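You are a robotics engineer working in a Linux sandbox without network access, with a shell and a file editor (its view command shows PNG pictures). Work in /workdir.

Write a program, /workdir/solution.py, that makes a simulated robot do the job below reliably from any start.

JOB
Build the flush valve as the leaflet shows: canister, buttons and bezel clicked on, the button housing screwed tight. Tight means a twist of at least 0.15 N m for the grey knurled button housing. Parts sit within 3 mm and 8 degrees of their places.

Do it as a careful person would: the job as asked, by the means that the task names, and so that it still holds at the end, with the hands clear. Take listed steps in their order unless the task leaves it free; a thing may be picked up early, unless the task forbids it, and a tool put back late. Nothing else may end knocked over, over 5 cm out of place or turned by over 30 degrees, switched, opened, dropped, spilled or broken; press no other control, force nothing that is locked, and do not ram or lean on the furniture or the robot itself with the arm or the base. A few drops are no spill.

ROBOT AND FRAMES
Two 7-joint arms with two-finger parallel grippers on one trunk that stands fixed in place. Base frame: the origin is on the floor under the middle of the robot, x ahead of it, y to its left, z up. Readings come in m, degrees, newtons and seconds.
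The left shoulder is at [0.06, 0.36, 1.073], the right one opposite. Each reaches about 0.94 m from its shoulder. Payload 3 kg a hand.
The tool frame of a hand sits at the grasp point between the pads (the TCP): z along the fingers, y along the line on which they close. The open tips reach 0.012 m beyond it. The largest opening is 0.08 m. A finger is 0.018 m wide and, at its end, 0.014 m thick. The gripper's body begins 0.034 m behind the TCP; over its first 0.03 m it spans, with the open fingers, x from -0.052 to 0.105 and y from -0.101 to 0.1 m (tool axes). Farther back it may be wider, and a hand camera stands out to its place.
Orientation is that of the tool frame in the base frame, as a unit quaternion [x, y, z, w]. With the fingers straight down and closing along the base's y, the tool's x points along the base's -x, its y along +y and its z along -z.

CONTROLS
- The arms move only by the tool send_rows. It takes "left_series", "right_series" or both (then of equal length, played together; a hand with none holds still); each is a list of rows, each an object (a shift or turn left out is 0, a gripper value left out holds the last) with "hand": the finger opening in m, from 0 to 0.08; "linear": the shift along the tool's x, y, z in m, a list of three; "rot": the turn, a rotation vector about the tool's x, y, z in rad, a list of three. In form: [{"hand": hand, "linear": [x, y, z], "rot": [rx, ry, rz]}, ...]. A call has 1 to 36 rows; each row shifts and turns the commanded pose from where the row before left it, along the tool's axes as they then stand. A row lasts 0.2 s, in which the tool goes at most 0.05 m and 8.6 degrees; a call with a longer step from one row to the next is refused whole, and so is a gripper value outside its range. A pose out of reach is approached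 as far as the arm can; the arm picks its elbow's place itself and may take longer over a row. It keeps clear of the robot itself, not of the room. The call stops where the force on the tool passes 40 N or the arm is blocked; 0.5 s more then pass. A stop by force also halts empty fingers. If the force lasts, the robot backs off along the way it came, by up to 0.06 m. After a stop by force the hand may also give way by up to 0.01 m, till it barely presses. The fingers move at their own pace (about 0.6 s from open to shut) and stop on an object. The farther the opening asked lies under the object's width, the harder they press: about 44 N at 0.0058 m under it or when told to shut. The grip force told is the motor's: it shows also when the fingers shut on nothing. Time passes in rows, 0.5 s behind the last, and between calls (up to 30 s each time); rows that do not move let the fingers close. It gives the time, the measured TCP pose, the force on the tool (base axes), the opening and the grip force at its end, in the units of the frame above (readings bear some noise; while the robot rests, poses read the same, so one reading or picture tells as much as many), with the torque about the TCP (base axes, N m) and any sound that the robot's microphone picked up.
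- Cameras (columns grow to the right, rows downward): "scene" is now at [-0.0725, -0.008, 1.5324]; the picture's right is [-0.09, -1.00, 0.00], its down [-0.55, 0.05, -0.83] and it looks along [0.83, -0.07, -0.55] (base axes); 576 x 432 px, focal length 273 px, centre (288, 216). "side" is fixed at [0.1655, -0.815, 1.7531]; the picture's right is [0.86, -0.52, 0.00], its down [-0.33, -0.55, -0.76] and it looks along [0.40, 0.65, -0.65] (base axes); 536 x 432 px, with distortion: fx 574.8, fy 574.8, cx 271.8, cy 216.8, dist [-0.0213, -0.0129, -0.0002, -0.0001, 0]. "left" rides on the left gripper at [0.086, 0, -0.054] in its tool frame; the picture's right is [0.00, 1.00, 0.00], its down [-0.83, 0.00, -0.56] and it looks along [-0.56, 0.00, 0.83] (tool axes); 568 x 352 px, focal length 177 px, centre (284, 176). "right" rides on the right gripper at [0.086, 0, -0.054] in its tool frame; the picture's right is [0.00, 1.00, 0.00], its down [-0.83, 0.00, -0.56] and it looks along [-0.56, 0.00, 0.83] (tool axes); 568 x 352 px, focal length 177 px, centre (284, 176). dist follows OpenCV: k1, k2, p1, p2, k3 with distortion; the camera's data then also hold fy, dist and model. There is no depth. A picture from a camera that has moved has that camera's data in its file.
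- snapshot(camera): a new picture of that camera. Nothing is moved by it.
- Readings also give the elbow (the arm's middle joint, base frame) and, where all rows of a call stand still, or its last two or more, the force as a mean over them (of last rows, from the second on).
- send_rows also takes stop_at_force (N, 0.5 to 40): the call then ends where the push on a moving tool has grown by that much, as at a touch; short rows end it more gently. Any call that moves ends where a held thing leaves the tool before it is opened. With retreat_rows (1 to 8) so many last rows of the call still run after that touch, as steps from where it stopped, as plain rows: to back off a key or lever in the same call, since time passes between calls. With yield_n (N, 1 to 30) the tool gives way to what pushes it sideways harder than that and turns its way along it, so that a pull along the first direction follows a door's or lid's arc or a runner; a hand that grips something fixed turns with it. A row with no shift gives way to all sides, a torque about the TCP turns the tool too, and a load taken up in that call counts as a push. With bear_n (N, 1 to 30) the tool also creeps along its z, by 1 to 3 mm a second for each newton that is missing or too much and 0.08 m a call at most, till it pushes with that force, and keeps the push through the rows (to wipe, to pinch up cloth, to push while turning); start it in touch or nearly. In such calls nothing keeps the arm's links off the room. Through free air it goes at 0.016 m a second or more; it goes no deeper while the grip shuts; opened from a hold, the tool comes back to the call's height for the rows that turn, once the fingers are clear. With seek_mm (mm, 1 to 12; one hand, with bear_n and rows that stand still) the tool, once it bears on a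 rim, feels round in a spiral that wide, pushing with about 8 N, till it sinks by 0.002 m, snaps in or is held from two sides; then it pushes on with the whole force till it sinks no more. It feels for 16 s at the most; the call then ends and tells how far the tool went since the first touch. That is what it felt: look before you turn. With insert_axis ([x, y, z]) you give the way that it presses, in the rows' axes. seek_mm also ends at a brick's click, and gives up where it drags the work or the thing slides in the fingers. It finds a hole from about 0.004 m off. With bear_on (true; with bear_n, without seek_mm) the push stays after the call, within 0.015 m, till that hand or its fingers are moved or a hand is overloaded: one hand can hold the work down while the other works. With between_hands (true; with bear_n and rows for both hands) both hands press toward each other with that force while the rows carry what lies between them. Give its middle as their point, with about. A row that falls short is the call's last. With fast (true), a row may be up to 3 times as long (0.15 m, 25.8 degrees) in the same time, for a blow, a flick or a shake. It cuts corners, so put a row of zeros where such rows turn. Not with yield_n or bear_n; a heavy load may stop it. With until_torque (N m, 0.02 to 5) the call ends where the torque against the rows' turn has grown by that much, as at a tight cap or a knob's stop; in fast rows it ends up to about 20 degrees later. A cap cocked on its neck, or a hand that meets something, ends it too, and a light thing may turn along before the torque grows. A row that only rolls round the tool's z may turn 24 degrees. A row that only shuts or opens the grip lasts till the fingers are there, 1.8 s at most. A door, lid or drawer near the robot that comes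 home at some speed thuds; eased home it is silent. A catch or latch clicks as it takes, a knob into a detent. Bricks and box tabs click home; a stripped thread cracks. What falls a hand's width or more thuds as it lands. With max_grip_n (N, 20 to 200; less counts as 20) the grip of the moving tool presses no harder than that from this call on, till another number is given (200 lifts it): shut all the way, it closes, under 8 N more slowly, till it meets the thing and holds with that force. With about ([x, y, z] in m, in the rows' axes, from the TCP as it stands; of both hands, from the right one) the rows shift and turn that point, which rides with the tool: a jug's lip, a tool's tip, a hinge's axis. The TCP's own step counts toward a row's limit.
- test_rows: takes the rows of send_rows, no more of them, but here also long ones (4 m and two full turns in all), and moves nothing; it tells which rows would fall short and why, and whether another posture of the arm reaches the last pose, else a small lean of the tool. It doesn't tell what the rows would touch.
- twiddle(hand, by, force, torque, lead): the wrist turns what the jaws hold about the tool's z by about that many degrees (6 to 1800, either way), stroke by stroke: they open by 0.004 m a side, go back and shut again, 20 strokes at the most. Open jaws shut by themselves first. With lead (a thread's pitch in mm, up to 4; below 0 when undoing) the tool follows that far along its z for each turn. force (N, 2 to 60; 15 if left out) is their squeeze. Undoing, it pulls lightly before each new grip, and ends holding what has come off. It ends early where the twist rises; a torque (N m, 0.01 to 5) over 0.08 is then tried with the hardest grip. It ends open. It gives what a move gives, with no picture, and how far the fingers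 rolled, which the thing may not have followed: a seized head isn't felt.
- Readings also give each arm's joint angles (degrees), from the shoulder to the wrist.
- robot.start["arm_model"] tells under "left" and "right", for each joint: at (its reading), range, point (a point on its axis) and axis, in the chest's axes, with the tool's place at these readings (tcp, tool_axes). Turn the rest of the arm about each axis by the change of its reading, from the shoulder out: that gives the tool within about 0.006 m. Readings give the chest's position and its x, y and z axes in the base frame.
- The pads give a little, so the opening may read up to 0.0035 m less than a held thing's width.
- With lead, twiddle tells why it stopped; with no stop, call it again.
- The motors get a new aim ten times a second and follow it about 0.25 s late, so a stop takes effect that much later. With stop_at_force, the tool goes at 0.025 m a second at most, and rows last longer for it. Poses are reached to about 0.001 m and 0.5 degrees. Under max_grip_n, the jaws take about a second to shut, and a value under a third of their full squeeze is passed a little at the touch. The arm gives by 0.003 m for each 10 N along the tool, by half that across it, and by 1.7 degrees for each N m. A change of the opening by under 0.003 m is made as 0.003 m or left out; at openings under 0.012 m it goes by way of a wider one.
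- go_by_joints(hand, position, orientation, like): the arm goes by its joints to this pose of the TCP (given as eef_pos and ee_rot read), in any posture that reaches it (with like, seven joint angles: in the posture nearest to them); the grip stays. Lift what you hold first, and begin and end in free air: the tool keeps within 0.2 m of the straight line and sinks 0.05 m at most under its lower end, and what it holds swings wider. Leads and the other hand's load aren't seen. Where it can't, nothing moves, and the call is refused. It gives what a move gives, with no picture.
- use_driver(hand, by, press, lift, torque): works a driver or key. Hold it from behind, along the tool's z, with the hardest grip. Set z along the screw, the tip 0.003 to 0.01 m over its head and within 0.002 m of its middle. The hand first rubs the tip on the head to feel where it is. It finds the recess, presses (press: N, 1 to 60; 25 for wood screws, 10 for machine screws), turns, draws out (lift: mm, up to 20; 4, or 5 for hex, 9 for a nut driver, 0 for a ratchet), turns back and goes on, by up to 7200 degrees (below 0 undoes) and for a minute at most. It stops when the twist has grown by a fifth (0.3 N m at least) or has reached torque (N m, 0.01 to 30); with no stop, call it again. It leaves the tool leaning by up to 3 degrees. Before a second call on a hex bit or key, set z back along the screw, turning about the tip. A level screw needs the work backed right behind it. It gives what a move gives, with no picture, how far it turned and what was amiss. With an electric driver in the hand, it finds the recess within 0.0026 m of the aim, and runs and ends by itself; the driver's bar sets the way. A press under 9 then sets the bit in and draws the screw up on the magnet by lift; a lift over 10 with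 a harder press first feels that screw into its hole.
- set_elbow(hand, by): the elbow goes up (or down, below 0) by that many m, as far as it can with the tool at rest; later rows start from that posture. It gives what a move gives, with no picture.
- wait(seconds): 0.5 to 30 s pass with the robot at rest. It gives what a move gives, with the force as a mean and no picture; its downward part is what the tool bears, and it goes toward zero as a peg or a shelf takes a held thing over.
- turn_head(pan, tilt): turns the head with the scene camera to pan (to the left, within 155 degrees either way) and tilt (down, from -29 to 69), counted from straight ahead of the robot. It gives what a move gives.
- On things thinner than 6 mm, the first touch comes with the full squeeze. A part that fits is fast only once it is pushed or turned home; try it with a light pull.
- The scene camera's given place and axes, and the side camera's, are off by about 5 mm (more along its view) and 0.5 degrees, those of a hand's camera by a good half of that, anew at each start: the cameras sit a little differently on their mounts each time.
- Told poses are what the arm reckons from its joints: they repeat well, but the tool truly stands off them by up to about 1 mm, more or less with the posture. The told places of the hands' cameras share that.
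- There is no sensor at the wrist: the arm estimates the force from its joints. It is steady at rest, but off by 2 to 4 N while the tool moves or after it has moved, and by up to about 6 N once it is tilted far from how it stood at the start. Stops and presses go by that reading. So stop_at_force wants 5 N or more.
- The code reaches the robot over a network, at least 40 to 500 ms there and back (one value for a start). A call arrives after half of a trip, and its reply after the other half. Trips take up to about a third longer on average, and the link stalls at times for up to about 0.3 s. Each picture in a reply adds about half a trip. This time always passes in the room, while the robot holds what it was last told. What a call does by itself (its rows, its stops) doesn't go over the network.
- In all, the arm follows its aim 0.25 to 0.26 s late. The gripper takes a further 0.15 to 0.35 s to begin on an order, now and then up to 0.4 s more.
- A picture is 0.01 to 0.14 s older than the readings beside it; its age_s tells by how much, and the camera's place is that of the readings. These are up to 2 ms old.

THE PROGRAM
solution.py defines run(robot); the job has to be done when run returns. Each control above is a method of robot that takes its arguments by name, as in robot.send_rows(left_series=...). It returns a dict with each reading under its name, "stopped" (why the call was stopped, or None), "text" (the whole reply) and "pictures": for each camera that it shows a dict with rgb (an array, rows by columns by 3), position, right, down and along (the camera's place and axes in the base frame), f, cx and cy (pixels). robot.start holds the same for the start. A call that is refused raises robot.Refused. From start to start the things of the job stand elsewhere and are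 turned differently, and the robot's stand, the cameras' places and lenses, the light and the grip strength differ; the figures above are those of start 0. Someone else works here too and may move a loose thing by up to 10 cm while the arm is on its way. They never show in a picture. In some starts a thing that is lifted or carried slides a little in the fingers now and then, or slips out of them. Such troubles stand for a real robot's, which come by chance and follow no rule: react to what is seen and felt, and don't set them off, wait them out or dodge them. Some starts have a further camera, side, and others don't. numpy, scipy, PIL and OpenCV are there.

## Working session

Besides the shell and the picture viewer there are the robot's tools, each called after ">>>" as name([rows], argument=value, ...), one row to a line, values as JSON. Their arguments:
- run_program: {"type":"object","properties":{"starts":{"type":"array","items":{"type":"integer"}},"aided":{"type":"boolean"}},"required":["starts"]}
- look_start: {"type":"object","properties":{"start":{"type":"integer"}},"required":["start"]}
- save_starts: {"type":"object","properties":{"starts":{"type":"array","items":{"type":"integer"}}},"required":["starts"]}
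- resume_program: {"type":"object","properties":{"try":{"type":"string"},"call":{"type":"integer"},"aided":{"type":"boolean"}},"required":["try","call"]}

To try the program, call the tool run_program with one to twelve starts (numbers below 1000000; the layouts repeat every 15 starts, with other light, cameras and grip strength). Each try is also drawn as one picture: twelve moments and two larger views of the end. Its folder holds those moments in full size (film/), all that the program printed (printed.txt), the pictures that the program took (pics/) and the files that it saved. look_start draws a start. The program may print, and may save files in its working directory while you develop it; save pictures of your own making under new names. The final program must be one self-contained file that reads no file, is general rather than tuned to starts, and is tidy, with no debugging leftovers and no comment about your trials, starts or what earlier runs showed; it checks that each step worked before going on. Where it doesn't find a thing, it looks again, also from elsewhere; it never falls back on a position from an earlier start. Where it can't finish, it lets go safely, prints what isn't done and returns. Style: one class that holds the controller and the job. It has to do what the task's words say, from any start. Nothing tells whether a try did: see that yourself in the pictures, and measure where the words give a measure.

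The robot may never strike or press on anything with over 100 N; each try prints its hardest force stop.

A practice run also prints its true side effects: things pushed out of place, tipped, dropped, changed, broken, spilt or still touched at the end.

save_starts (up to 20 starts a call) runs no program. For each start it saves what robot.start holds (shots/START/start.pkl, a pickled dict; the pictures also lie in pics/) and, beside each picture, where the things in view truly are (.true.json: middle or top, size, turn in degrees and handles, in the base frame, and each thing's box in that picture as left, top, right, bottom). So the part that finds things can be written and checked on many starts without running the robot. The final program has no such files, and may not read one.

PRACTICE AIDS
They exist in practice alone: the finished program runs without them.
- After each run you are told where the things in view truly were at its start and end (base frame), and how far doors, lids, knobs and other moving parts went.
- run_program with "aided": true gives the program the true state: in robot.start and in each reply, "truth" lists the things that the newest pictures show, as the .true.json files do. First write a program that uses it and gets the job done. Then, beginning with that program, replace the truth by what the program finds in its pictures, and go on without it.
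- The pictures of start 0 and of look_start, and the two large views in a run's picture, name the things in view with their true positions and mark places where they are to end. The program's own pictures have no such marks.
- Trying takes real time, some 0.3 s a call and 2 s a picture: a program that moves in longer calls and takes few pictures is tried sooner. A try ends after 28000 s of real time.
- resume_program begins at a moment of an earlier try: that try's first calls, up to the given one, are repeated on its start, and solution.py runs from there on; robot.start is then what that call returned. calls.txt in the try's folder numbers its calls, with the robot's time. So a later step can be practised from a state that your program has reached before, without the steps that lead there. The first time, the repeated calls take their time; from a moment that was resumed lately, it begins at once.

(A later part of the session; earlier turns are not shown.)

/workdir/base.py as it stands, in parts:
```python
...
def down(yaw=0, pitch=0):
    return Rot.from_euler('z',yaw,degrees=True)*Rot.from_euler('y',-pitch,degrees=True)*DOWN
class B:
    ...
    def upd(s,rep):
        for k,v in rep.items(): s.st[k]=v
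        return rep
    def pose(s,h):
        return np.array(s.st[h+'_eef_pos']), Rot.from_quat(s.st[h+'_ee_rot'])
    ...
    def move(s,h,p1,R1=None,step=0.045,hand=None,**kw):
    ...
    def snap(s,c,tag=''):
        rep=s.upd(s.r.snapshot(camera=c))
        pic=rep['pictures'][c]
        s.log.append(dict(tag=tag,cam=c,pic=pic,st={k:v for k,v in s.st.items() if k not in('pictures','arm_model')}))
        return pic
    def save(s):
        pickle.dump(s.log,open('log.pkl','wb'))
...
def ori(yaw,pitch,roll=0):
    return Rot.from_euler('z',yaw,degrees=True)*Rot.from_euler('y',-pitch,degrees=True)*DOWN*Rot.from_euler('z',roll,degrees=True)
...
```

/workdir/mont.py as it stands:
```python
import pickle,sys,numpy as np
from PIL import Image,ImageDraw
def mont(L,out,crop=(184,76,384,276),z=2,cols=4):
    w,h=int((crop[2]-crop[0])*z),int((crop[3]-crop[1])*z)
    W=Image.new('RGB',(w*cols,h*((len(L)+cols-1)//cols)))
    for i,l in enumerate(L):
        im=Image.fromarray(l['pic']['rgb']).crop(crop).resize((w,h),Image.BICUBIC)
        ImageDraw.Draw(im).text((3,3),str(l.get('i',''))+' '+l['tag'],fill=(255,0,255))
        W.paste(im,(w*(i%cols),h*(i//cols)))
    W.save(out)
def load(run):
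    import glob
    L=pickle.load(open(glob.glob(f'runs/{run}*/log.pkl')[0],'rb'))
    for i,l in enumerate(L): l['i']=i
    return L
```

View /tmp/a.png

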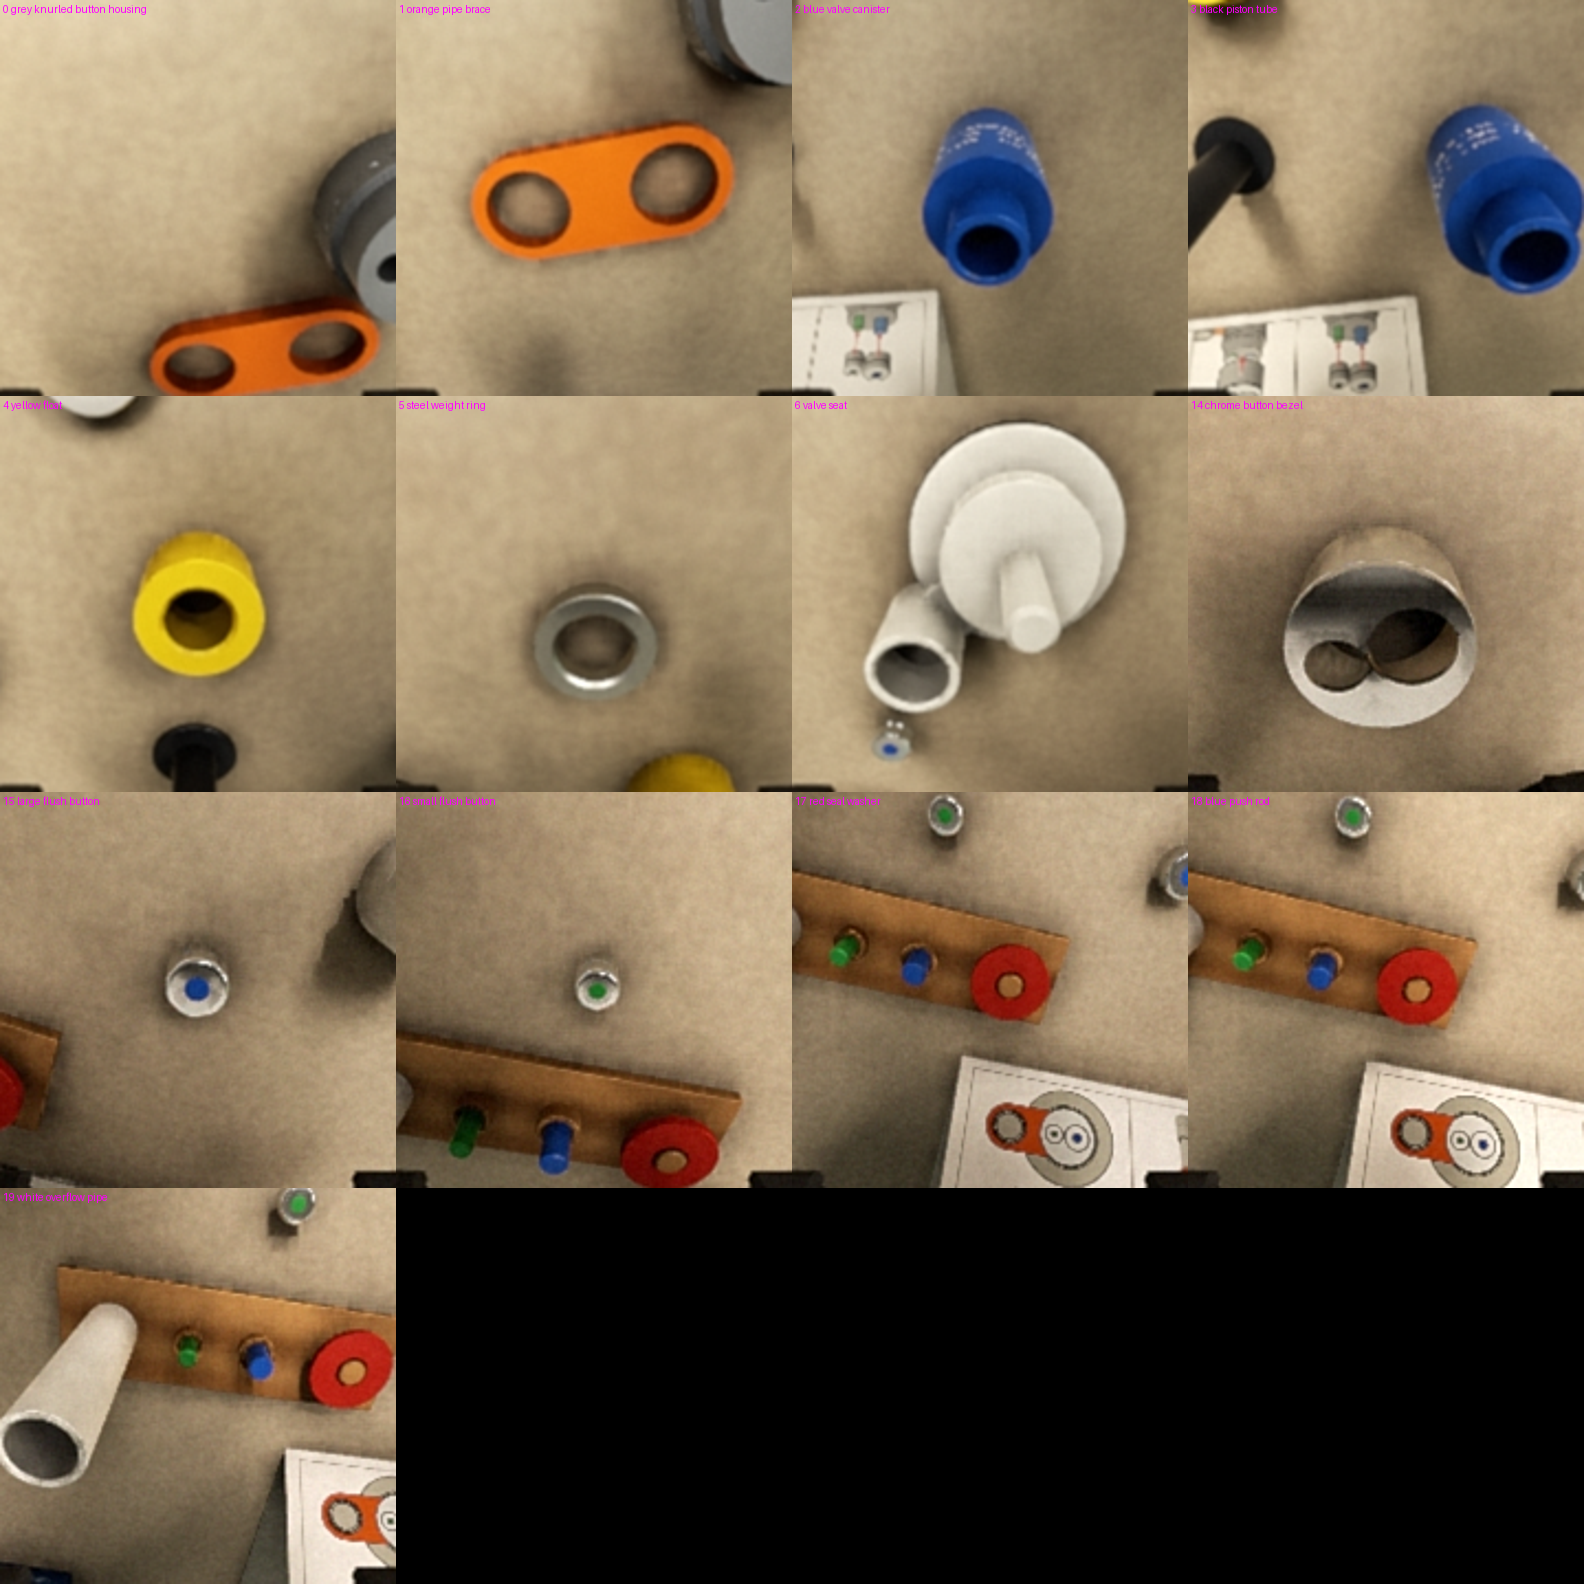

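View /tmp/b.png

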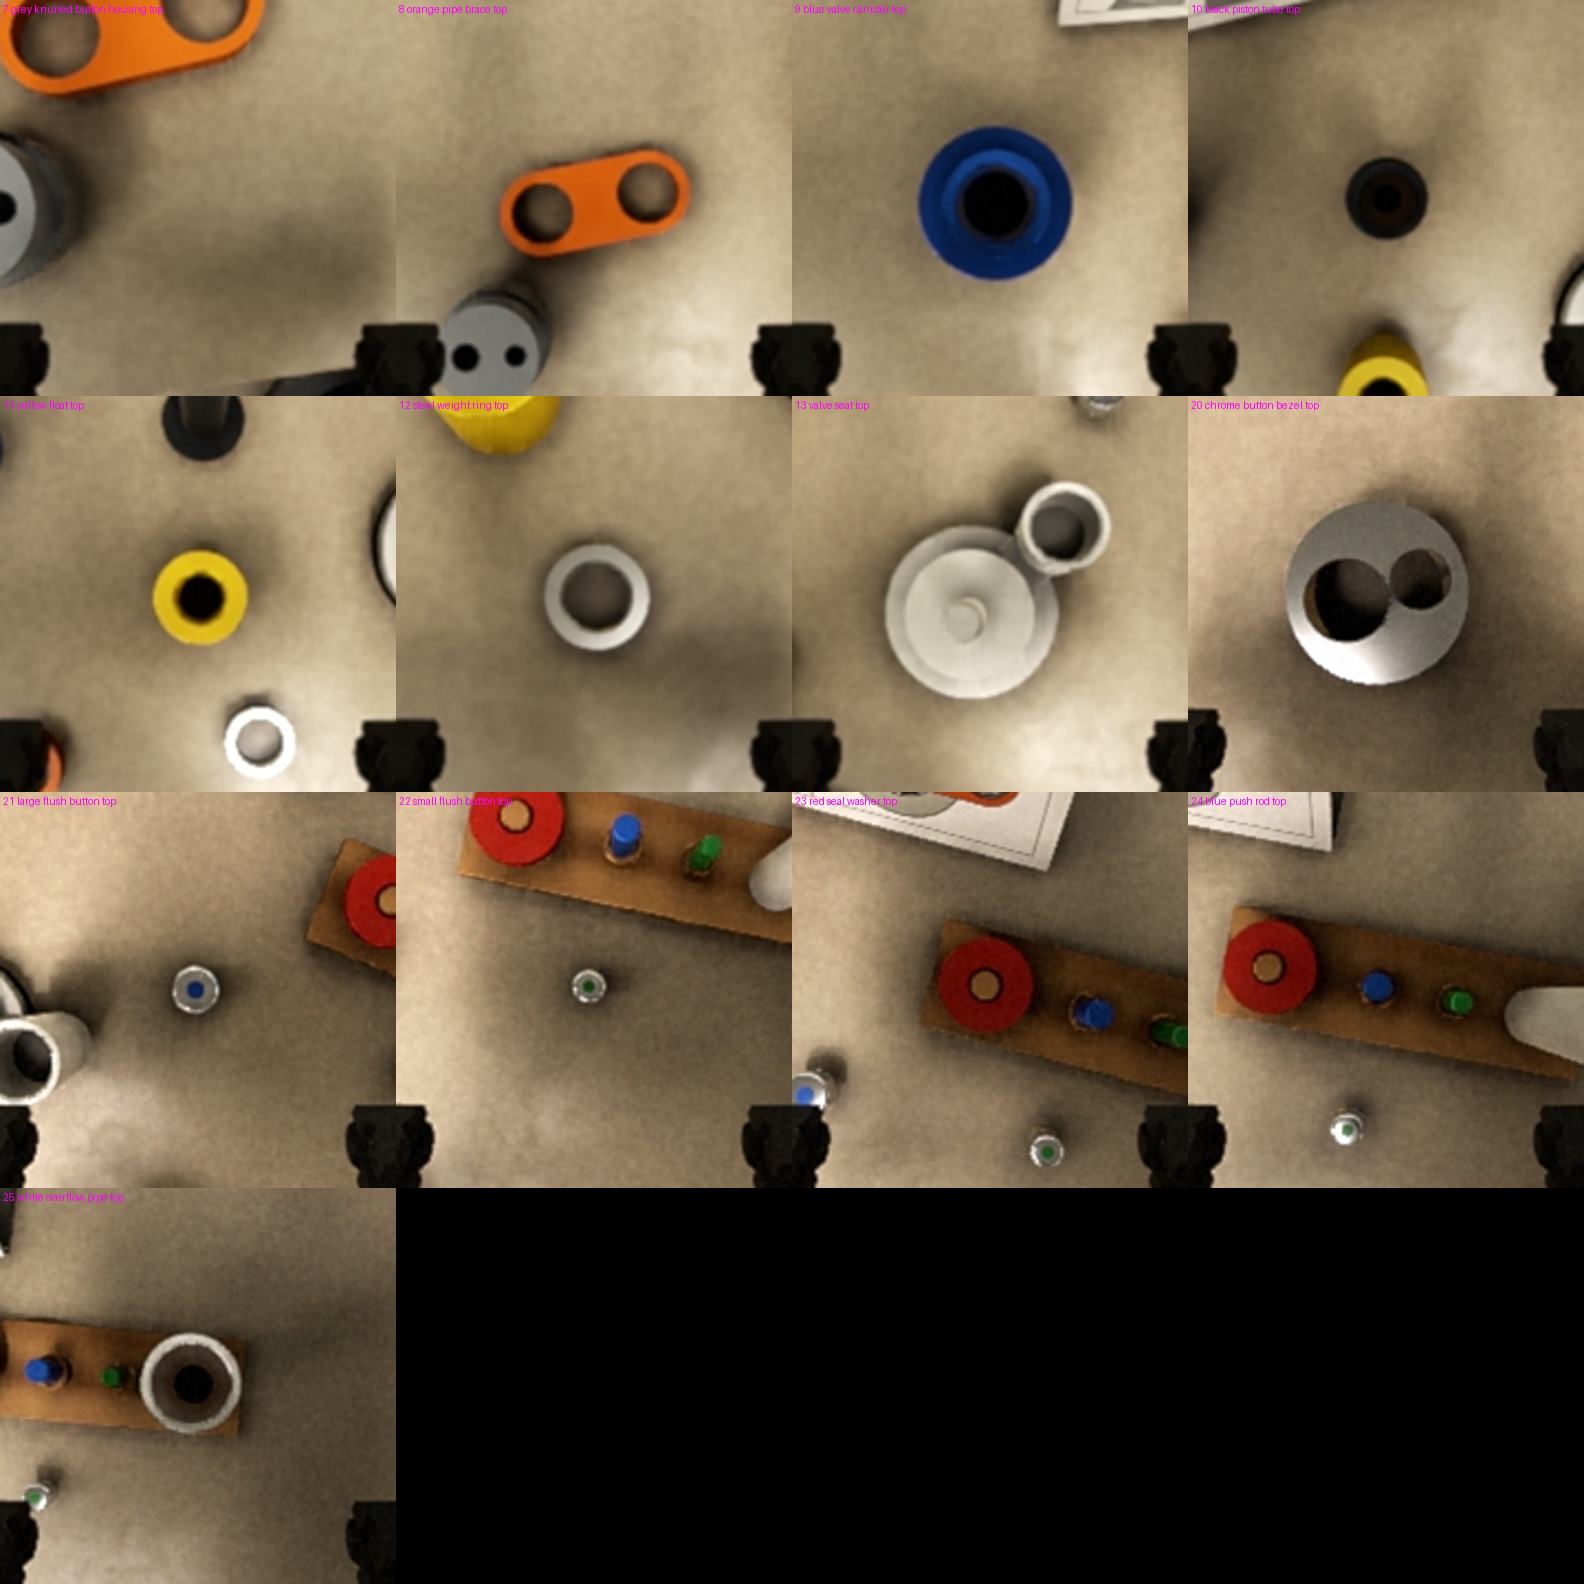

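```bash
cd /workdir; python3 -c "
from mont import *
from scipy.spatial.transform import Rotation as Rot
np.set_printoptions(precision=2,suppress=True,linewidth=150)
def rel(st,h,p):
    R=Rot.from_quat(st[h+'_ee_rot']); t=np.array(st[h+'_eef_pos'])
    C=Rot.from_matrix(np.array([p['right'],p['down'],p['along']]).T)
    N=Rot.from_matrix(np.array([[0,1,0],[-0.8274,0,-0.5616],[-0.5616,0,0.8274]]).T)
    return R.inv().apply(p['position']-t)*1000, np.degrees((N.inv()*R.inv()*C).as_rotvec())
L=load('003')
for l in L[::2]: print(l['cam'],*rel(l['st'],l['cam'],l['pic']),l['pic']['age_s'],l['st'][l['cam']+'_ee_rot'])
for s in range(8):
    st=pickle.load(open(f'shots/{s}/start.pkl','rb'))
    print(s,[rel(st,h,st['pictures'][h]) for h in('left','right')])
"
python3 -c "
from PIL import Image
W=Image.new('RGB',(568*3,352*2))
for i,(s,h) in enumerate([(1,'left'),(2,'right'),(4,'left'),(8,'right'),(12,'left'),(14,'right')]):
    W.paste(Image.open(f'/workdir/shots/{s}/pics/000_{h}.png'),(568*(i%3),352*(i//3)))
W.save('/tmp/a.png')"
```

```text
left [ 85.4   -0.4  -53.17] [-0.02  0.1   0.02] 0.096 [0.071, 0.998, 0.0, 0.001]
left [ 85.53   0.   -53.21] [-0.04  0.03  0.  ] 0.103 [0.061, 0.998, 0.002, -0.001]
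left [ 85.09  -0.28 -54.1 ] [0.03 0.03 0.12] 0.113 [0.149, 0.989, 0.0, 0.0]
left [ 85.29   0.59 -53.66] [-0.04  0.03  0.02] 0.098 [0.252, 0.968, 0.001, 0.0]
left [ 86.54   0.22 -53.02] [-0.16 -0.22 -0.09] 0.106 [0.954, -0.048, 0.296, 0.016]
left [ 86.51   0.34 -53.1 ] [-0.14 -0.08 -0.12] 0.117 [0.946, -0.145, 0.288, 0.044]
left [ 86.24   0.27 -53.04] [-0.19 -0.14 -0.02] 0.114 [0.941, -0.168, 0.29, 0.053]
right [ 84.97  -0.03 -53.43] [-0.17  0.04 -0.09] 0.093 [-0.183, 0.983, 0.003, -0.001]
right [ 85.45   0.2  -52.86] [-0.03  0.02 -0.03] 0.097 [-0.084, 0.996, -0.003, 0.0]
right [ 84.93  -0.2  -53.17] [-0.07  0.08  0.06] 0.088 [-0.094, 0.996, 0.0, 0.001]
right [ 87.03   0.47 -52.99] [-0.08 -0.16  0.02] 0.096 [0.94, 0.173, 0.291, -0.054]
right [ 85.58   0.4  -52.56] [-0.06 -0.12 -0.03] 0.11 [0.954, 0.076, 0.29, -0.024]
right [ 86.14   0.32 -52.79] [-0.09 -0.13  0.04] 0.102 [0.954, 0.066, 0.294, -0.017]
0 [(array([ 85.5,  -0.6, -53.9]), array([-0.  ,  0.01,  0.09])), (array([ 85.1,  -0.3, -52.9]), array([-0.01, -0.01,  0.05]))]
1 [(array([ 88.3,   0.6, -52.7]), array([-0.1 , -0.04, -0.08])), (array([ 86.7,   0. , -53.5]), array([-0.06, -0.04, -0.03]))]
2 [(array([ 86.2,   1. , -54.1]), array([-0.09,  0.12,  0.04])), (array([ 86.8,   0.6, -53.2]), array([-0.05,  0.17,  0.01]))]
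3 [(array([ 85.3,  -0.4, -53.8]), array([-0.  ,  0.07,  0.04])), (array([ 85.2,   0.2, -53.2]), array([-0.03,  0.09,  0.06]))]
4 [(array([ 85.7,   0.3, -53.8]), array([0.02, 0.08, 0.14])), (array([ 85.9 ,   0.84, -53.5 ]), array([0.04, 0.09, 0.17]))]
5 [(array([ 86.  ,  -0.74, -53.9 ]), array([-0.05,  0.01,  0.09])), (array([ 85.8 ,  -0.77, -53.5 ]), array([ 0.  , -0.01,  0.02]))]
6 [(array([ 87.3,  -0.5, -53.7]), array([-0.  , -0.1 ,  0.08])), (array([ 86.7 ,  -0.83, -53.4 ]), array([-0.03, -0.09,  0.11]))]
7 [(array([ 85.8,  -0.8, -53.8]), array([-0.08,  0.01,  0.  ])), (array([ 85.4,  -0.6, -53.3]), array([-0.15,  0.03,  0.04]))]
```

View /tmp/a.png

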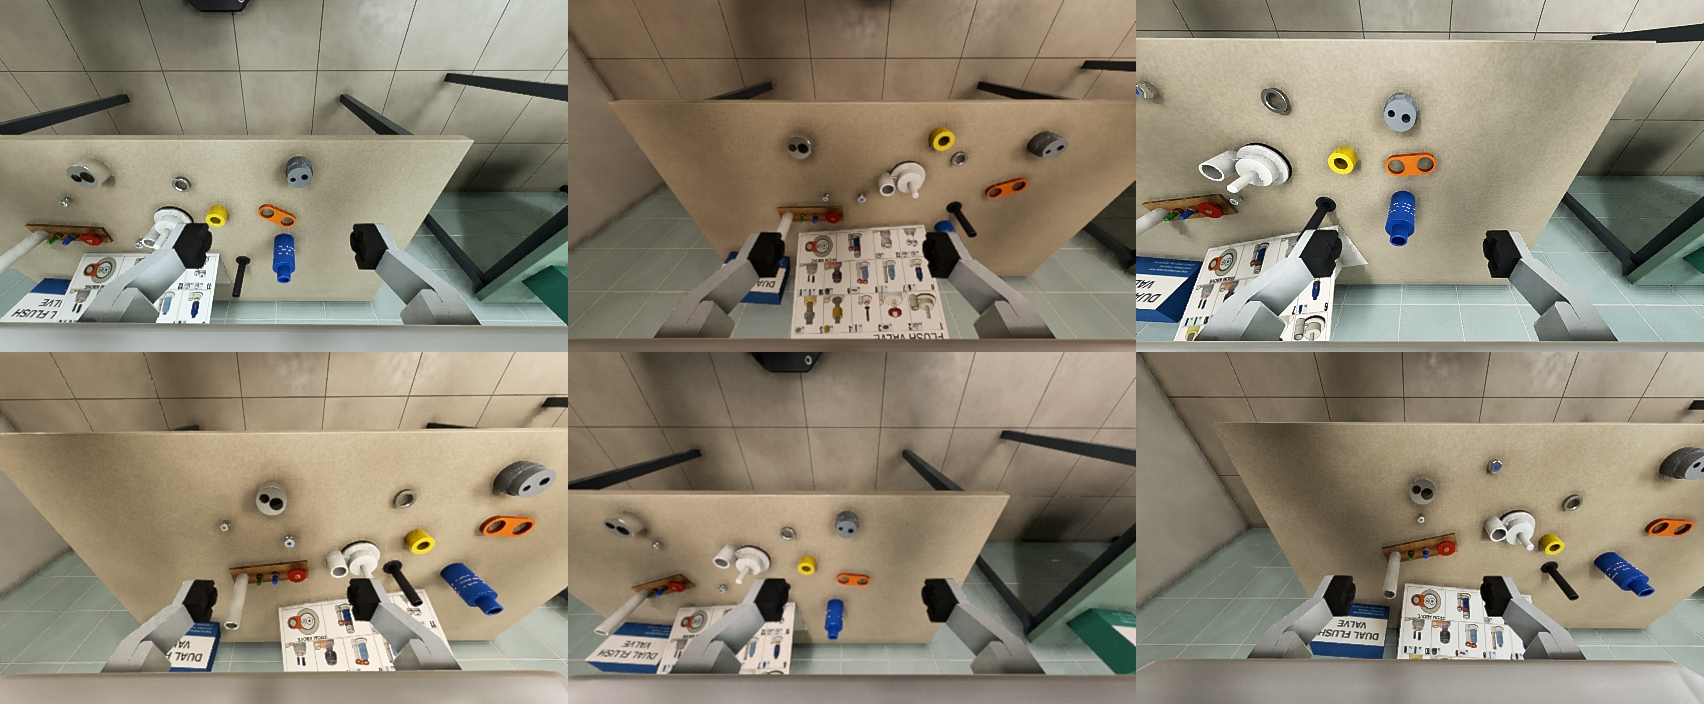

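```bash
cd /workdir; cat > e3.py <<'E'
def run(robot):
    np.set_printoptions(precision=2,suppress=True,linewidth=170)
    b=B(robot); h='left'
    N=Rot.from_matrix(np.array([[0,1,0],[-0.8274,0,-0.5616],[-0.5616,0,0.8274]]).T)
    def show(tag,p0,R0):
        p,R=b.pose(h); print('%-8s'%tag,(p-p0)*1000,np.degrees((R*R0.inv()).as_rotvec()),b.st[h+'_contact_force'],b.st['clock'],b.st[h+'_joint angles'],b.st['chest position'])
    def cam():
        pic=b.snap(h); p,R=b.pose(h)
        C=Rot.from_matrix(np.array([pic['right'],pic['down'],pic['along']]).T)
        print('   cam',R.inv().apply(pic['position']-p)*1000,np.degrees((N.inv()*R.inv()*C).as_rotvec()))
    b.move('right',[0.5,-0.5,1.06],down())
    for p0,R0 in (([0.65,0.1,0.95],ori(-20,0)),([0.7,0.05,0.95],ori(-20,0,-90)),([0.75,0.05,0.95],ori(-20,25,-180))):
        p0=np.array(p0)
        b.move(h,p0,R0); show('move',p0,R0); cam()
        for i in range(2):
            b.upd(robot.wait(seconds=0.5)); show('wait',p0,R0); cam()
        b.upd(robot.send_rows(left_series=[{}]*2)); show('zero',p0,R0)
        for i in range(4):
            b.upd(robot.send_rows(left_series=[{'linear':R0.inv().apply([0.0003,0,0]).tolist()}])); show('+.3x',p0,R0)
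        for i in range(2):
            b.upd(robot.send_rows(left_series=[{'linear':R0.inv().apply([-0.0006,0,0]).tolist()}])); show('-.6x',p0,R0)
        b.upd(robot.send_rows(left_series=[{'linear':[0,0,0.005]}]*4+[{}])); show('dn',p0,R0)
        b.upd(robot.send_rows(left_series=[{'linear':[0,0,-0.005]}]*4+[{}])); show('up',p0,R0)
        b.upd(robot.wait(seconds=0.5)); show('wait',p0,R0); cam()
    b.save()
E
cat base.py e3.py > solution.py
```

```text
(no output)
```

>>> run_program(starts=[1])

```text
start 1: the program ran to its end; ended at 50 s after 52 calls; force stops 0; side effects: none; picture: runs/004_start1/film.png
truly, at the start (base frame, m): valve seat middle [0.749, -0.016, 0.782], turned -57.0 degrees; red seal washer middle [0.801, -0.245, 0.761], turned -94.0 degrees; black piston tube middle [0.932, 0.15, 0.792], turned -123.0 degrees; yellow float middle [0.712, 0.119, 0.756], turned -93.0 degrees; steel weight ring middle [0.624, 0.054, 0.745], turned -52.0 degrees; white overflow pipe middle [0.792, -0.385, 0.81], turned -94.0 degrees; orange pipe brace middle [0.724, 0.266, 0.745], turned -121.0 degrees; blue push rod middle [0.798, -0.3, 0.763], turned -94.0 degrees; green push rod middle [0.795, -0.34, 0.763], turned -94.0 degrees; blue valve canister middle [0.827, 0.283, 0.796], turned -67.0 degrees; grey knurled button housing middle [0.581, 0.314, 0.76], turned -75.0 degrees; large flush button middle [0.834, -0.134, 0.749], turned -76.0 degrees; small flush button middle [0.673, -0.238, 0.749], turned -90.0 degrees; chrome button bezel middle [0.586, -0.119, 0.756], turned -84.0 degrees; valve parts board middle [0.797, -0.315, 0.755], turned -94.0 degrees
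truly, at the end (base frame, m): valve seat middle [0.749, -0.016, 0.782], turned -57.0 degrees; red seal washer middle [0.801, -0.245, 0.761], turned -94.0 degrees; black piston tube middle [0.932, 0.15, 0.792], turned -123.0 degrees; yellow float middle [0.712, 0.119, 0.756], turned -93.0 degrees; steel weight ring middle [0.624, 0.054, 0.745], turned -52.0 degrees; white overflow pipe middle [0.792, -0.385, 0.81], turned -94.0 degrees; orange pipe brace middle [0.724, 0.266, 0.745], turned -121.0 degrees; blue push rod middle [0.798, -0.3, 0.763], turned -94.0 degrees; green push rod middle [0.795, -0.34, 0.763], turned -94.0 degrees; blue valve canister middle [0.827, 0.283, 0.796], turned -67.0 degrees; grey knurled button housing middle [0.581, 0.314, 0.76], turned -75.0 degrees; large flush button middle [0.834, -0.134, 0.749], turned -76.0 degrees; small flush button middle [0.673, -0.238, 0.749], turned -90.0 degrees; chrome button bezel middle [0.586, -0.119, 0.756], turned -84.0 degrees; leaflet middle [0.987, -0.127, 0.873], turned -90.0 degrees; valve parts board middle [0.797, -0.315, 0.755], turned -94.0 degrees
0.0001, 1.0731]
up       [ 0.5 -0.4 -0.1] [0.03 0.16 0.05] [-4.2, 1.1, -3.1] 33.3 [27.7, 35.8, -2.4, 84.8, 1.6, 59.7, 94.9] [0.0, -0.0001, 1.0731]
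wait     [ 0.5 -0.4 -0.3] [0.03 0.16 0.05] [-4.1, 1.1, -3.0] 34.4 [27.7, 35.8, -2.4, 84.8, 1.6, 59.6, 95.0] [0.0, -0.0001, 1.0731]
   cam [ 87.39   1.1  -53.05] [-0.04 -0.04  0.03]
move left [0.75 0.05 0.95] err mm [-15.7  -0.8   0.5] deg 28.39 None [] F [-3.0, 0.5, -1.8] t 37.2 2.5
move     [-15.7  -0.8   0.5] [  7.61   3.22 -27.16] [-3.0, 0.5, -1.8] 37.2 [77.6, 72.3, -81.3, 89.7, 85.7, 68.6, 119.0] [-0.0001, -0.0001, 1.0731]
   cam [ 86.51   0.35 -53.26] [-0.06  0.03 -0.1 ]
wait     [-15.8  -0.5   0. ] [  7.63   3.33 -27.17] [-2.9, 0.5, -1.6] 38.5 [77.6, 72.3, -81.2, 89.7, 85.6, 68.6, 118.9] [0.0, -0.0001, 1.0731]
   cam [ 86.61   0.38 -53.56] [-0.01 -0.03 -0.07]
wait     [-15.8  -0.5   0. ] [  7.63   3.33 -27.17] [-2.8, 0.4, -1.6] 39.8 [77.6, 72.3, -81.2, 89.7, 85.6, 68.6, 118.9] [0.0, -0.0001, 1.0731]
   cam [ 86.54   0.31 -53.57] [-0.01 -0.03 -0.07]
zero     [-15.8  -0.5   0. ] [  7.63   3.33 -27.17] [-2.9, 0.5, -1.6] 41.0 [77.6, 72.3, -81.2, 89.7, 85.6, 68.6, 118.9] [0.0, -0.0001, 1.0731]
+.3x     [-15.8  -0.5   0. ] [  7.63   3.33 -27.17] [-2.8, 0.5, -1.6] 41.8 [77.6, 72.3, -81.2, 89.7, 85.6, 68.6, 118.9] [0.0, -0.0001, 1.0731]
+.3x     [-14.7  -0.3   0.5] [  7.63   3.33 -27.17] [-3.2, 0.0, -2.0] 42.6 [77.6, 73.5, -82.3, 89.4, 86.8, 69.6, 118.9] [0.0, -0.0001, 1.0731]
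+.3x     [-14.9  -0.7   0.2] [  7.63   3.33 -27.17] [-2.9, 0.1, -1.6] 43.4 [77.7, 74.5, -83.1, 89.4, 87.8, 70.4, 118.9] [0.0, -0.0001, 1.0731]
+.3x     [-14.7  -0.5   0.4] [  7.63   3.33 -27.17] [-3.1, -0.3, -1.2] 44.2 [77.8, 75.4, -84.0, 89.3, 88.8, 71.3, 118.9] [0.0, -0.0001, 1.0731]
-.6x     [-14.7  -0.5   0.4] [  7.63   3.33 -27.17] [-2.9, -0.4, -1.2] 45.0 [77.8, 75.4, -84.0, 89.4, 88.8, 71.3, 118.9] [0.0, -0.0001, 1.0731]
-.6x     [-15.7  -0.5   0.4] [  7.63   3.33 -27.17] [-3.7, 0.2, -1.8] 45.8 [78.0, 75.3, -84.0, 89.7, 88.8, 71.2, 118.8] [-0.0001, -0.0001, 1.0731]
dn       [-10.4  -3.7 -18.3] [  7.63   3.33 -27.17] [-2.9, -0.8, 0.2] 47.5 [76.8, 76.3, -82.2, 88.2, 89.5, 69.6, 119.0] [0.0, -0.0001, 1.0731]
up       [-15.7  -0.3   0.2] [  7.63   3.33 -27.17] [-2.6, 1.7, -4.5] 49.1 [78.0, 75.6, -84.2, 89.7, 89.0, 71.4, 118.8] [0.0, -0.0001, 1.0731]
wait     [-15.6  -0.3   0.2] [  7.63   3.33 -27.17] [-2.6, 1.7, -4.5] 50.2 [78.0, 75.6, -84.2, 89.7, 89.0, 71.4, 118.8] [0.0, -0.0001, 1.0731]
   cam [ 86.49   0.46 -53.39] [-0.01 -0.03 -0.06]
```

```bash
cd /workdir; cut -c1-150 runs/004*/printed.txt
```

```text
move right [ 0.5  -0.5   1.06] err mm [-0.3 -0.9  0. ] deg 0.26 None [] F [-0.2, 1.2, -0.9] t 2.0 1.7
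move left [0.65 0.1  0.95] err mm [0.1 1.1 0.9] deg 0.32 None [] F [-3.0, -0.1, -0.4] t 4.6 1.9
move     [0.1 1.1 0.9] [ 0.07 -0.25  0.19] [-3.0, -0.1, -0.4] 4.6 [12.7, 24.2, 12.2, 104.3, -6.6, 52.1, 8.1] [0.0, -0.0001, 1.0731]
   cam [ 88.16   0.2  -53.12] [-0.02  0.07  0.04]
wait     [0.  1.  0.8] [ 0.21 -0.15  0.19] [-3.0, -0.1, -0.5] 5.9 [12.7, 24.2, 12.2, 104.3, -6.6, 52.1, 8.1] [0.0, -0.0001, 1.0731]
   cam [ 88.28   0.29 -52.91] [-0.14 -0.01  0.01]
wait     [0.  1.  0.8] [ 0.21 -0.15  0.19] [-3.0, 0.0, -0.5] 7.1 [12.7, 24.2, 12.2, 104.3, -6.6, 52.1, 8.1] [0.0, -0.0001, 1.0731]
   cam [ 88.28   0.29 -52.91] [-0.14 -0.01  0.01]
zero     [ 0.   0.  -0.1] [ 0.21 -0.15  0.08] [-3.1, 0.4, -0.5] 9.1 [12.8, 24.4, 12.2, 104.2, -6.7, 52.0, 8.2] [-0.0001, -0.0001, 1.0731]
+.3x     [0.1 0.1 0. ] [ 0.21 -0.15  0.08] [-3.0, 0.4, -0.6] 9.9 [12.8, 24.3, 12.2, 104.2, -6.7, 52.0, 8.2] [0.0, -0.0001, 1.0731]
+.3x     [ 1.1 -0.1 -0.3] [ 0.21 -0.15  0.08] [-3.0, 0.6, -1.0] 10.7 [12.8, 24.5, 12.2, 103.9, -6.7, 52.1, 8.2] [0.0, -0.0001, 1.0731]
+.3x     [ 1.  -0.1 -0.2] [ 0.21 -0.15  0.08] [-3.1, 0.6, -0.9] 11.5 [12.8, 24.5, 12.2, 104.0, -6.7, 52.1, 8.2] [0.0, -0.0001, 1.0731]
+.3x     [ 1.  -0.1 -0.2] [ 0.21 -0.15  0.08] [-3.0, 0.5, -1.0] 12.3 [12.8, 24.5, 12.2, 104.0, -6.7, 52.1, 8.2] [0.0, -0.0001, 1.0731]
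-.6x     [ 1.  -0.1 -0.2] [ 0.21 -0.15  0.08] [-3.0, 0.6, -0.9] 13.1 [12.8, 24.5, 12.2, 104.0, -6.7, 52.1, 8.2] [0.0, -0.0001, 1.0731]
-.6x     [ 0.  -0.1 -0.1] [ 0.21 -0.15  0.08] [-3.6, 0.6, -0.1] 13.9 [12.8, 24.3, 12.2, 104.2, -6.7, 52.0, 8.2] [0.0, -0.0001, 1.0731]
dn       [  0.3   0.1 -20.1] [ 0.21 -0.15  0.08] [-4.8, 1.0, -0.9] 15.5 [13.0, 26.0, 11.9, 104.8, -7.2, 49.8, 8.5] [0.0, -0.0001, 1.0731]
up       [-0.2 -0.1  0. ] [ 0.07 -0.25  0.19] [-3.5, -0.6, -1.0] 17.1 [12.8, 24.3, 12.2, 104.2, -6.6, 52.0, 8.2] [0.0, -0.0001, 1.0731]
wait     [-0.2 -0.1 -0.2] [ 0.21 -0.15  0.08] [-3.4, -0.6, -1.0] 18.2 [12.8, 24.3, 12.2, 104.2, -6.7, 52.0, 8.2] [0.0, -0.0001, 1.0731]
   cam [ 88.41   0.17 -52.81] [-0.15  0.04 -0.09]
move left [0.7  0.05 0.95] err mm [ 0.4 -0.3 -0.6] deg 0.17 None [] F [-3.3, 0.4, 0.3] t 21.6 2.7
move     [ 0.4 -0.3 -0.6] [0.03 0.16 0.05] [-3.3, 0.4, 0.3] 21.6 [27.7, 35.8, -2.3, 84.7, 1.6, 59.7, 95.1] [0.0, -0.0002, 1.0731]
   cam [ 87.42   0.87 -53.15] [-0.04  0.   -0.01]
wait     [ 0.4 -0.1 -0.3] [0.03 0.16 0.05] [-3.3, 0.8, 0.1] 22.8 [27.7, 35.8, -2.3, 84.8, 1.6, 59.6, 95.0] [0.0, -0.0001, 1.0731]
   cam [ 87.51   0.84 -52.96] [-0.04 -0.05  0.03]
wait     [ 0.4 -0.1 -0.4] [0.03 0.16 0.05] [-3.4, 0.8, 0.1] 24.1 [27.7, 35.8, -2.3, 84.8, 1.6, 59.6, 95.0] [0.0, -0.0001, 1.0731]
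   cam [ 87.55   0.93 -53.05] [-0.04 -0.05  0.03]
zero     [ 0.4 -0.1 -0.4] [0.03 0.16 0.05] [-3.3, 0.8, 0.2] 25.2 [27.7, 35.8, -2.3, 84.8, 1.6, 59.6, 95.0] [0.0, -0.0001, 1.0731]
+.3x     [ 0.4 -0.1 -0.4] [0.03 0.16 0.05] [-3.3, 0.7, 0.2] 26.1 [27.7, 35.8, -2.3, 84.8, 1.6, 59.6, 95.0] [0.0, -0.0001, 1.0731]
+.3x     [ 0.4 -0.1 -0.4] [0.03 0.16 0.05] [-3.3, 0.7, 0.2] 26.9 [27.7, 35.8, -2.3, 84.8, 1.6, 59.6, 95.0] [0.0, -0.0001, 1.0731]
+.3x     [ 1.4 -0.1 -0.7] [0.03 0.16 0.05] [-3.2, 1.5, -0.2] 27.7 [27.6, 36.0, -2.3, 84.5, 1.6, 59.8, 94.9] [0.0, -0.0001, 1.0731]
+.3x     [ 1.4 -0.1 -0.5] [0.03 0.16 0.05] [-3.3, 1.5, -0.1] 28.5 [27.6, 36.0, -2.3, 84.5, 1.6, 59.7, 94.9] [0.0, -0.0001, 1.0731]
-.6x     [ 1.4 -0.1 -0.5] [0.03 0.16 0.05] [-3.3, 1.4, -0.1] 29.3 [27.6, 36.0, -2.3, 84.5, 1.6, 59.7, 94.9] [0.0, -0.0001, 1.0731]
-.6x     [ 0.2 -0.4 -0.1] [0.03 0.16 0.05] [-3.0, 1.3, -0.7] 30.1 [27.7, 35.8, -2.3, 84.8, 1.6, 59.6, 95.0] [0.0, -0.0001, 1.0731]
dn       [  0.5  -0.3 -20.5] [0.03 0.16 0.05] [-4.2, 0.9, 1.0] 31.7 [27.7, 37.2, -2.3, 85.5, 1.7, 57.5, 94.9] [0.0, -0.0001, 1.0731]
up       [ 0.5 -0.4 -0.1] [0.03 0.16 0.05] [-4.2, 1.1, -3.1] 33.3 [27.7, 35.8, -2.4, 84.8, 1.6, 59.7, 94.9] [0.0, -0.0001, 1.0731]
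wait     [ 0.5 -0.4 -0.3] [0.03 0.16 0.05] [-4.1, 1.1, -3.0] 34.4 [27.7, 35.8, -2.4, 84.8, 1.6, 59.6, 95.0] [0.0, -0.0001, 1.0731]
   cam [ 87.39   1.1  -53.05] [-0.04 -0.04  0.03]
move left [0.75 0.05 0.95] err mm [-15.7  -0.8   0.5] deg 28.39 None [] F [-3.0, 0.5, -1.8] t 37.2 2.5
move     [-15.7  -0.8   0.5] [  7.61   3.22 -27.16] [-3.0, 0.5, -1.8] 37.2 [77.6, 72.3, -81.3, 89.7, 85.7, 68.6, 119.0] [-0.0001, -0.0001, 1.0731]
   cam [ 86.51   0.35 -53.26] [-0.06  0.03 -0.1 ]
wait     [-15.8  -0.5   0. ] [  7.63   3.33 -27.17] [-2.9, 0.5, -1.6] 38.5 [77.6, 72.3, -81.2, 89.7, 85.6, 68.6, 118.9] [0.0, -0.0001, 1.0731]
   cam [ 86.61   0.38 -53.56] [-0.01 -0.03 -0.07]
wait     [-15.8  -0.5   0. ] [  7.63   3.33 -27.17] [-2.8, 0.4, -1.6] 39.8 [77.6, 72.3, -81.2, 89.7, 85.6, 68.6, 118.9] [0.0, -0.0001, 1.0731]
   cam [ 86.54   0.31 -53.57] [-0.01 -0.03 -0.07]
zero     [-15.8  -0.5   0. ] [  7.63   3.33 -27.17] [-2.9, 0.5, -1.6] 41.0 [77.6, 72.3, -81.2, 89.7, 85.6, 68.6, 118.9] [0.0, -0.0001, 1.0731]
+.3x     [-15.8  -0.5   0. ] [  7.63   3.33 -27.17] [-2.8, 0.5, -1.6] 41.8 [77.6, 72.3, -81.2, 89.7, 85.6, 68.6, 118.9] [0.0, -0.0001, 1.0731]
+.3x     [-14.7  -0.3   0.5] [  7.63   3.33 -27.17] [-3.2, 0.0, -2.0] 42.6 [77.6, 73.5, -82.3, 89.4, 86.8, 69.6, 118.9] [0.0, -0.0001, 1.0731]
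+.3x     [-14.9  -0.7   0.2] [  7.63   3.33 -27.17] [-2.9, 0.1, -1.6] 43.4 [77.7, 74.5, -83.1, 89.4, 87.8, 70.4, 118.9] [0.0, -0.0001, 1.0731]
+.3x     [-14.7  -0.5   0.4] [  7.63   3.33 -27.17] [-3.1, -0.3, -1.2] 44.2 [77.8, 75.4, -84.0, 89.3, 88.8, 71.3, 118.9] [0.0, -0.0001, 1.0731]
-.6x     [-14.7  -0.5   0.4] [  7.63   3.33 -27.17] [-2.9, -0.4, -1.2] 45.0 [77.8, 75.4, -84.0, 89.4, 88.8, 71.3, 118.9] [0.0, -0.0001, 1.0731]
-.6x     [-15.7  -0.5   0.4] [  7.63   3.33 -27.17] [-3.7, 0.2, -1.8] 45.8 [78.0, 75.3, -84.0, 89.7, 88.8, 71.2, 118.8] [-0.0001, -0.0001, 1.0731]
dn       [-10.4  -3.7 -18.3] [  7.63   3.33 -27.17] [-2.9, -0.8, 0.2] 47.5 [76.8, 76.3, -82.2, 88.2, 89.5, 69.6, 119.0] [0.0, -0.0001, 1.0731]
up       [-15.7  -0.3   0.2] [  7.63   3.33 -27.17] [-2.6, 1.7, -4.5] 49.1 [78.0, 75.6, -84.2, 89.7, 89.0, 71.4, 118.8] [0.0, -0.0001, 1.0731]
wait     [-15.6  -0.3   0.2] [  7.63   3.33 -27.17] [-2.6, 1.7, -4.5] 50.2 [78.0, 75.6, -84.2, 89.7, 89.0, 71.4, 118.8] [0.0, -0.0001, 1.0731]
   cam [ 86.49   0.46 -53.39] [-0.01 -0.03 -0.06]
```

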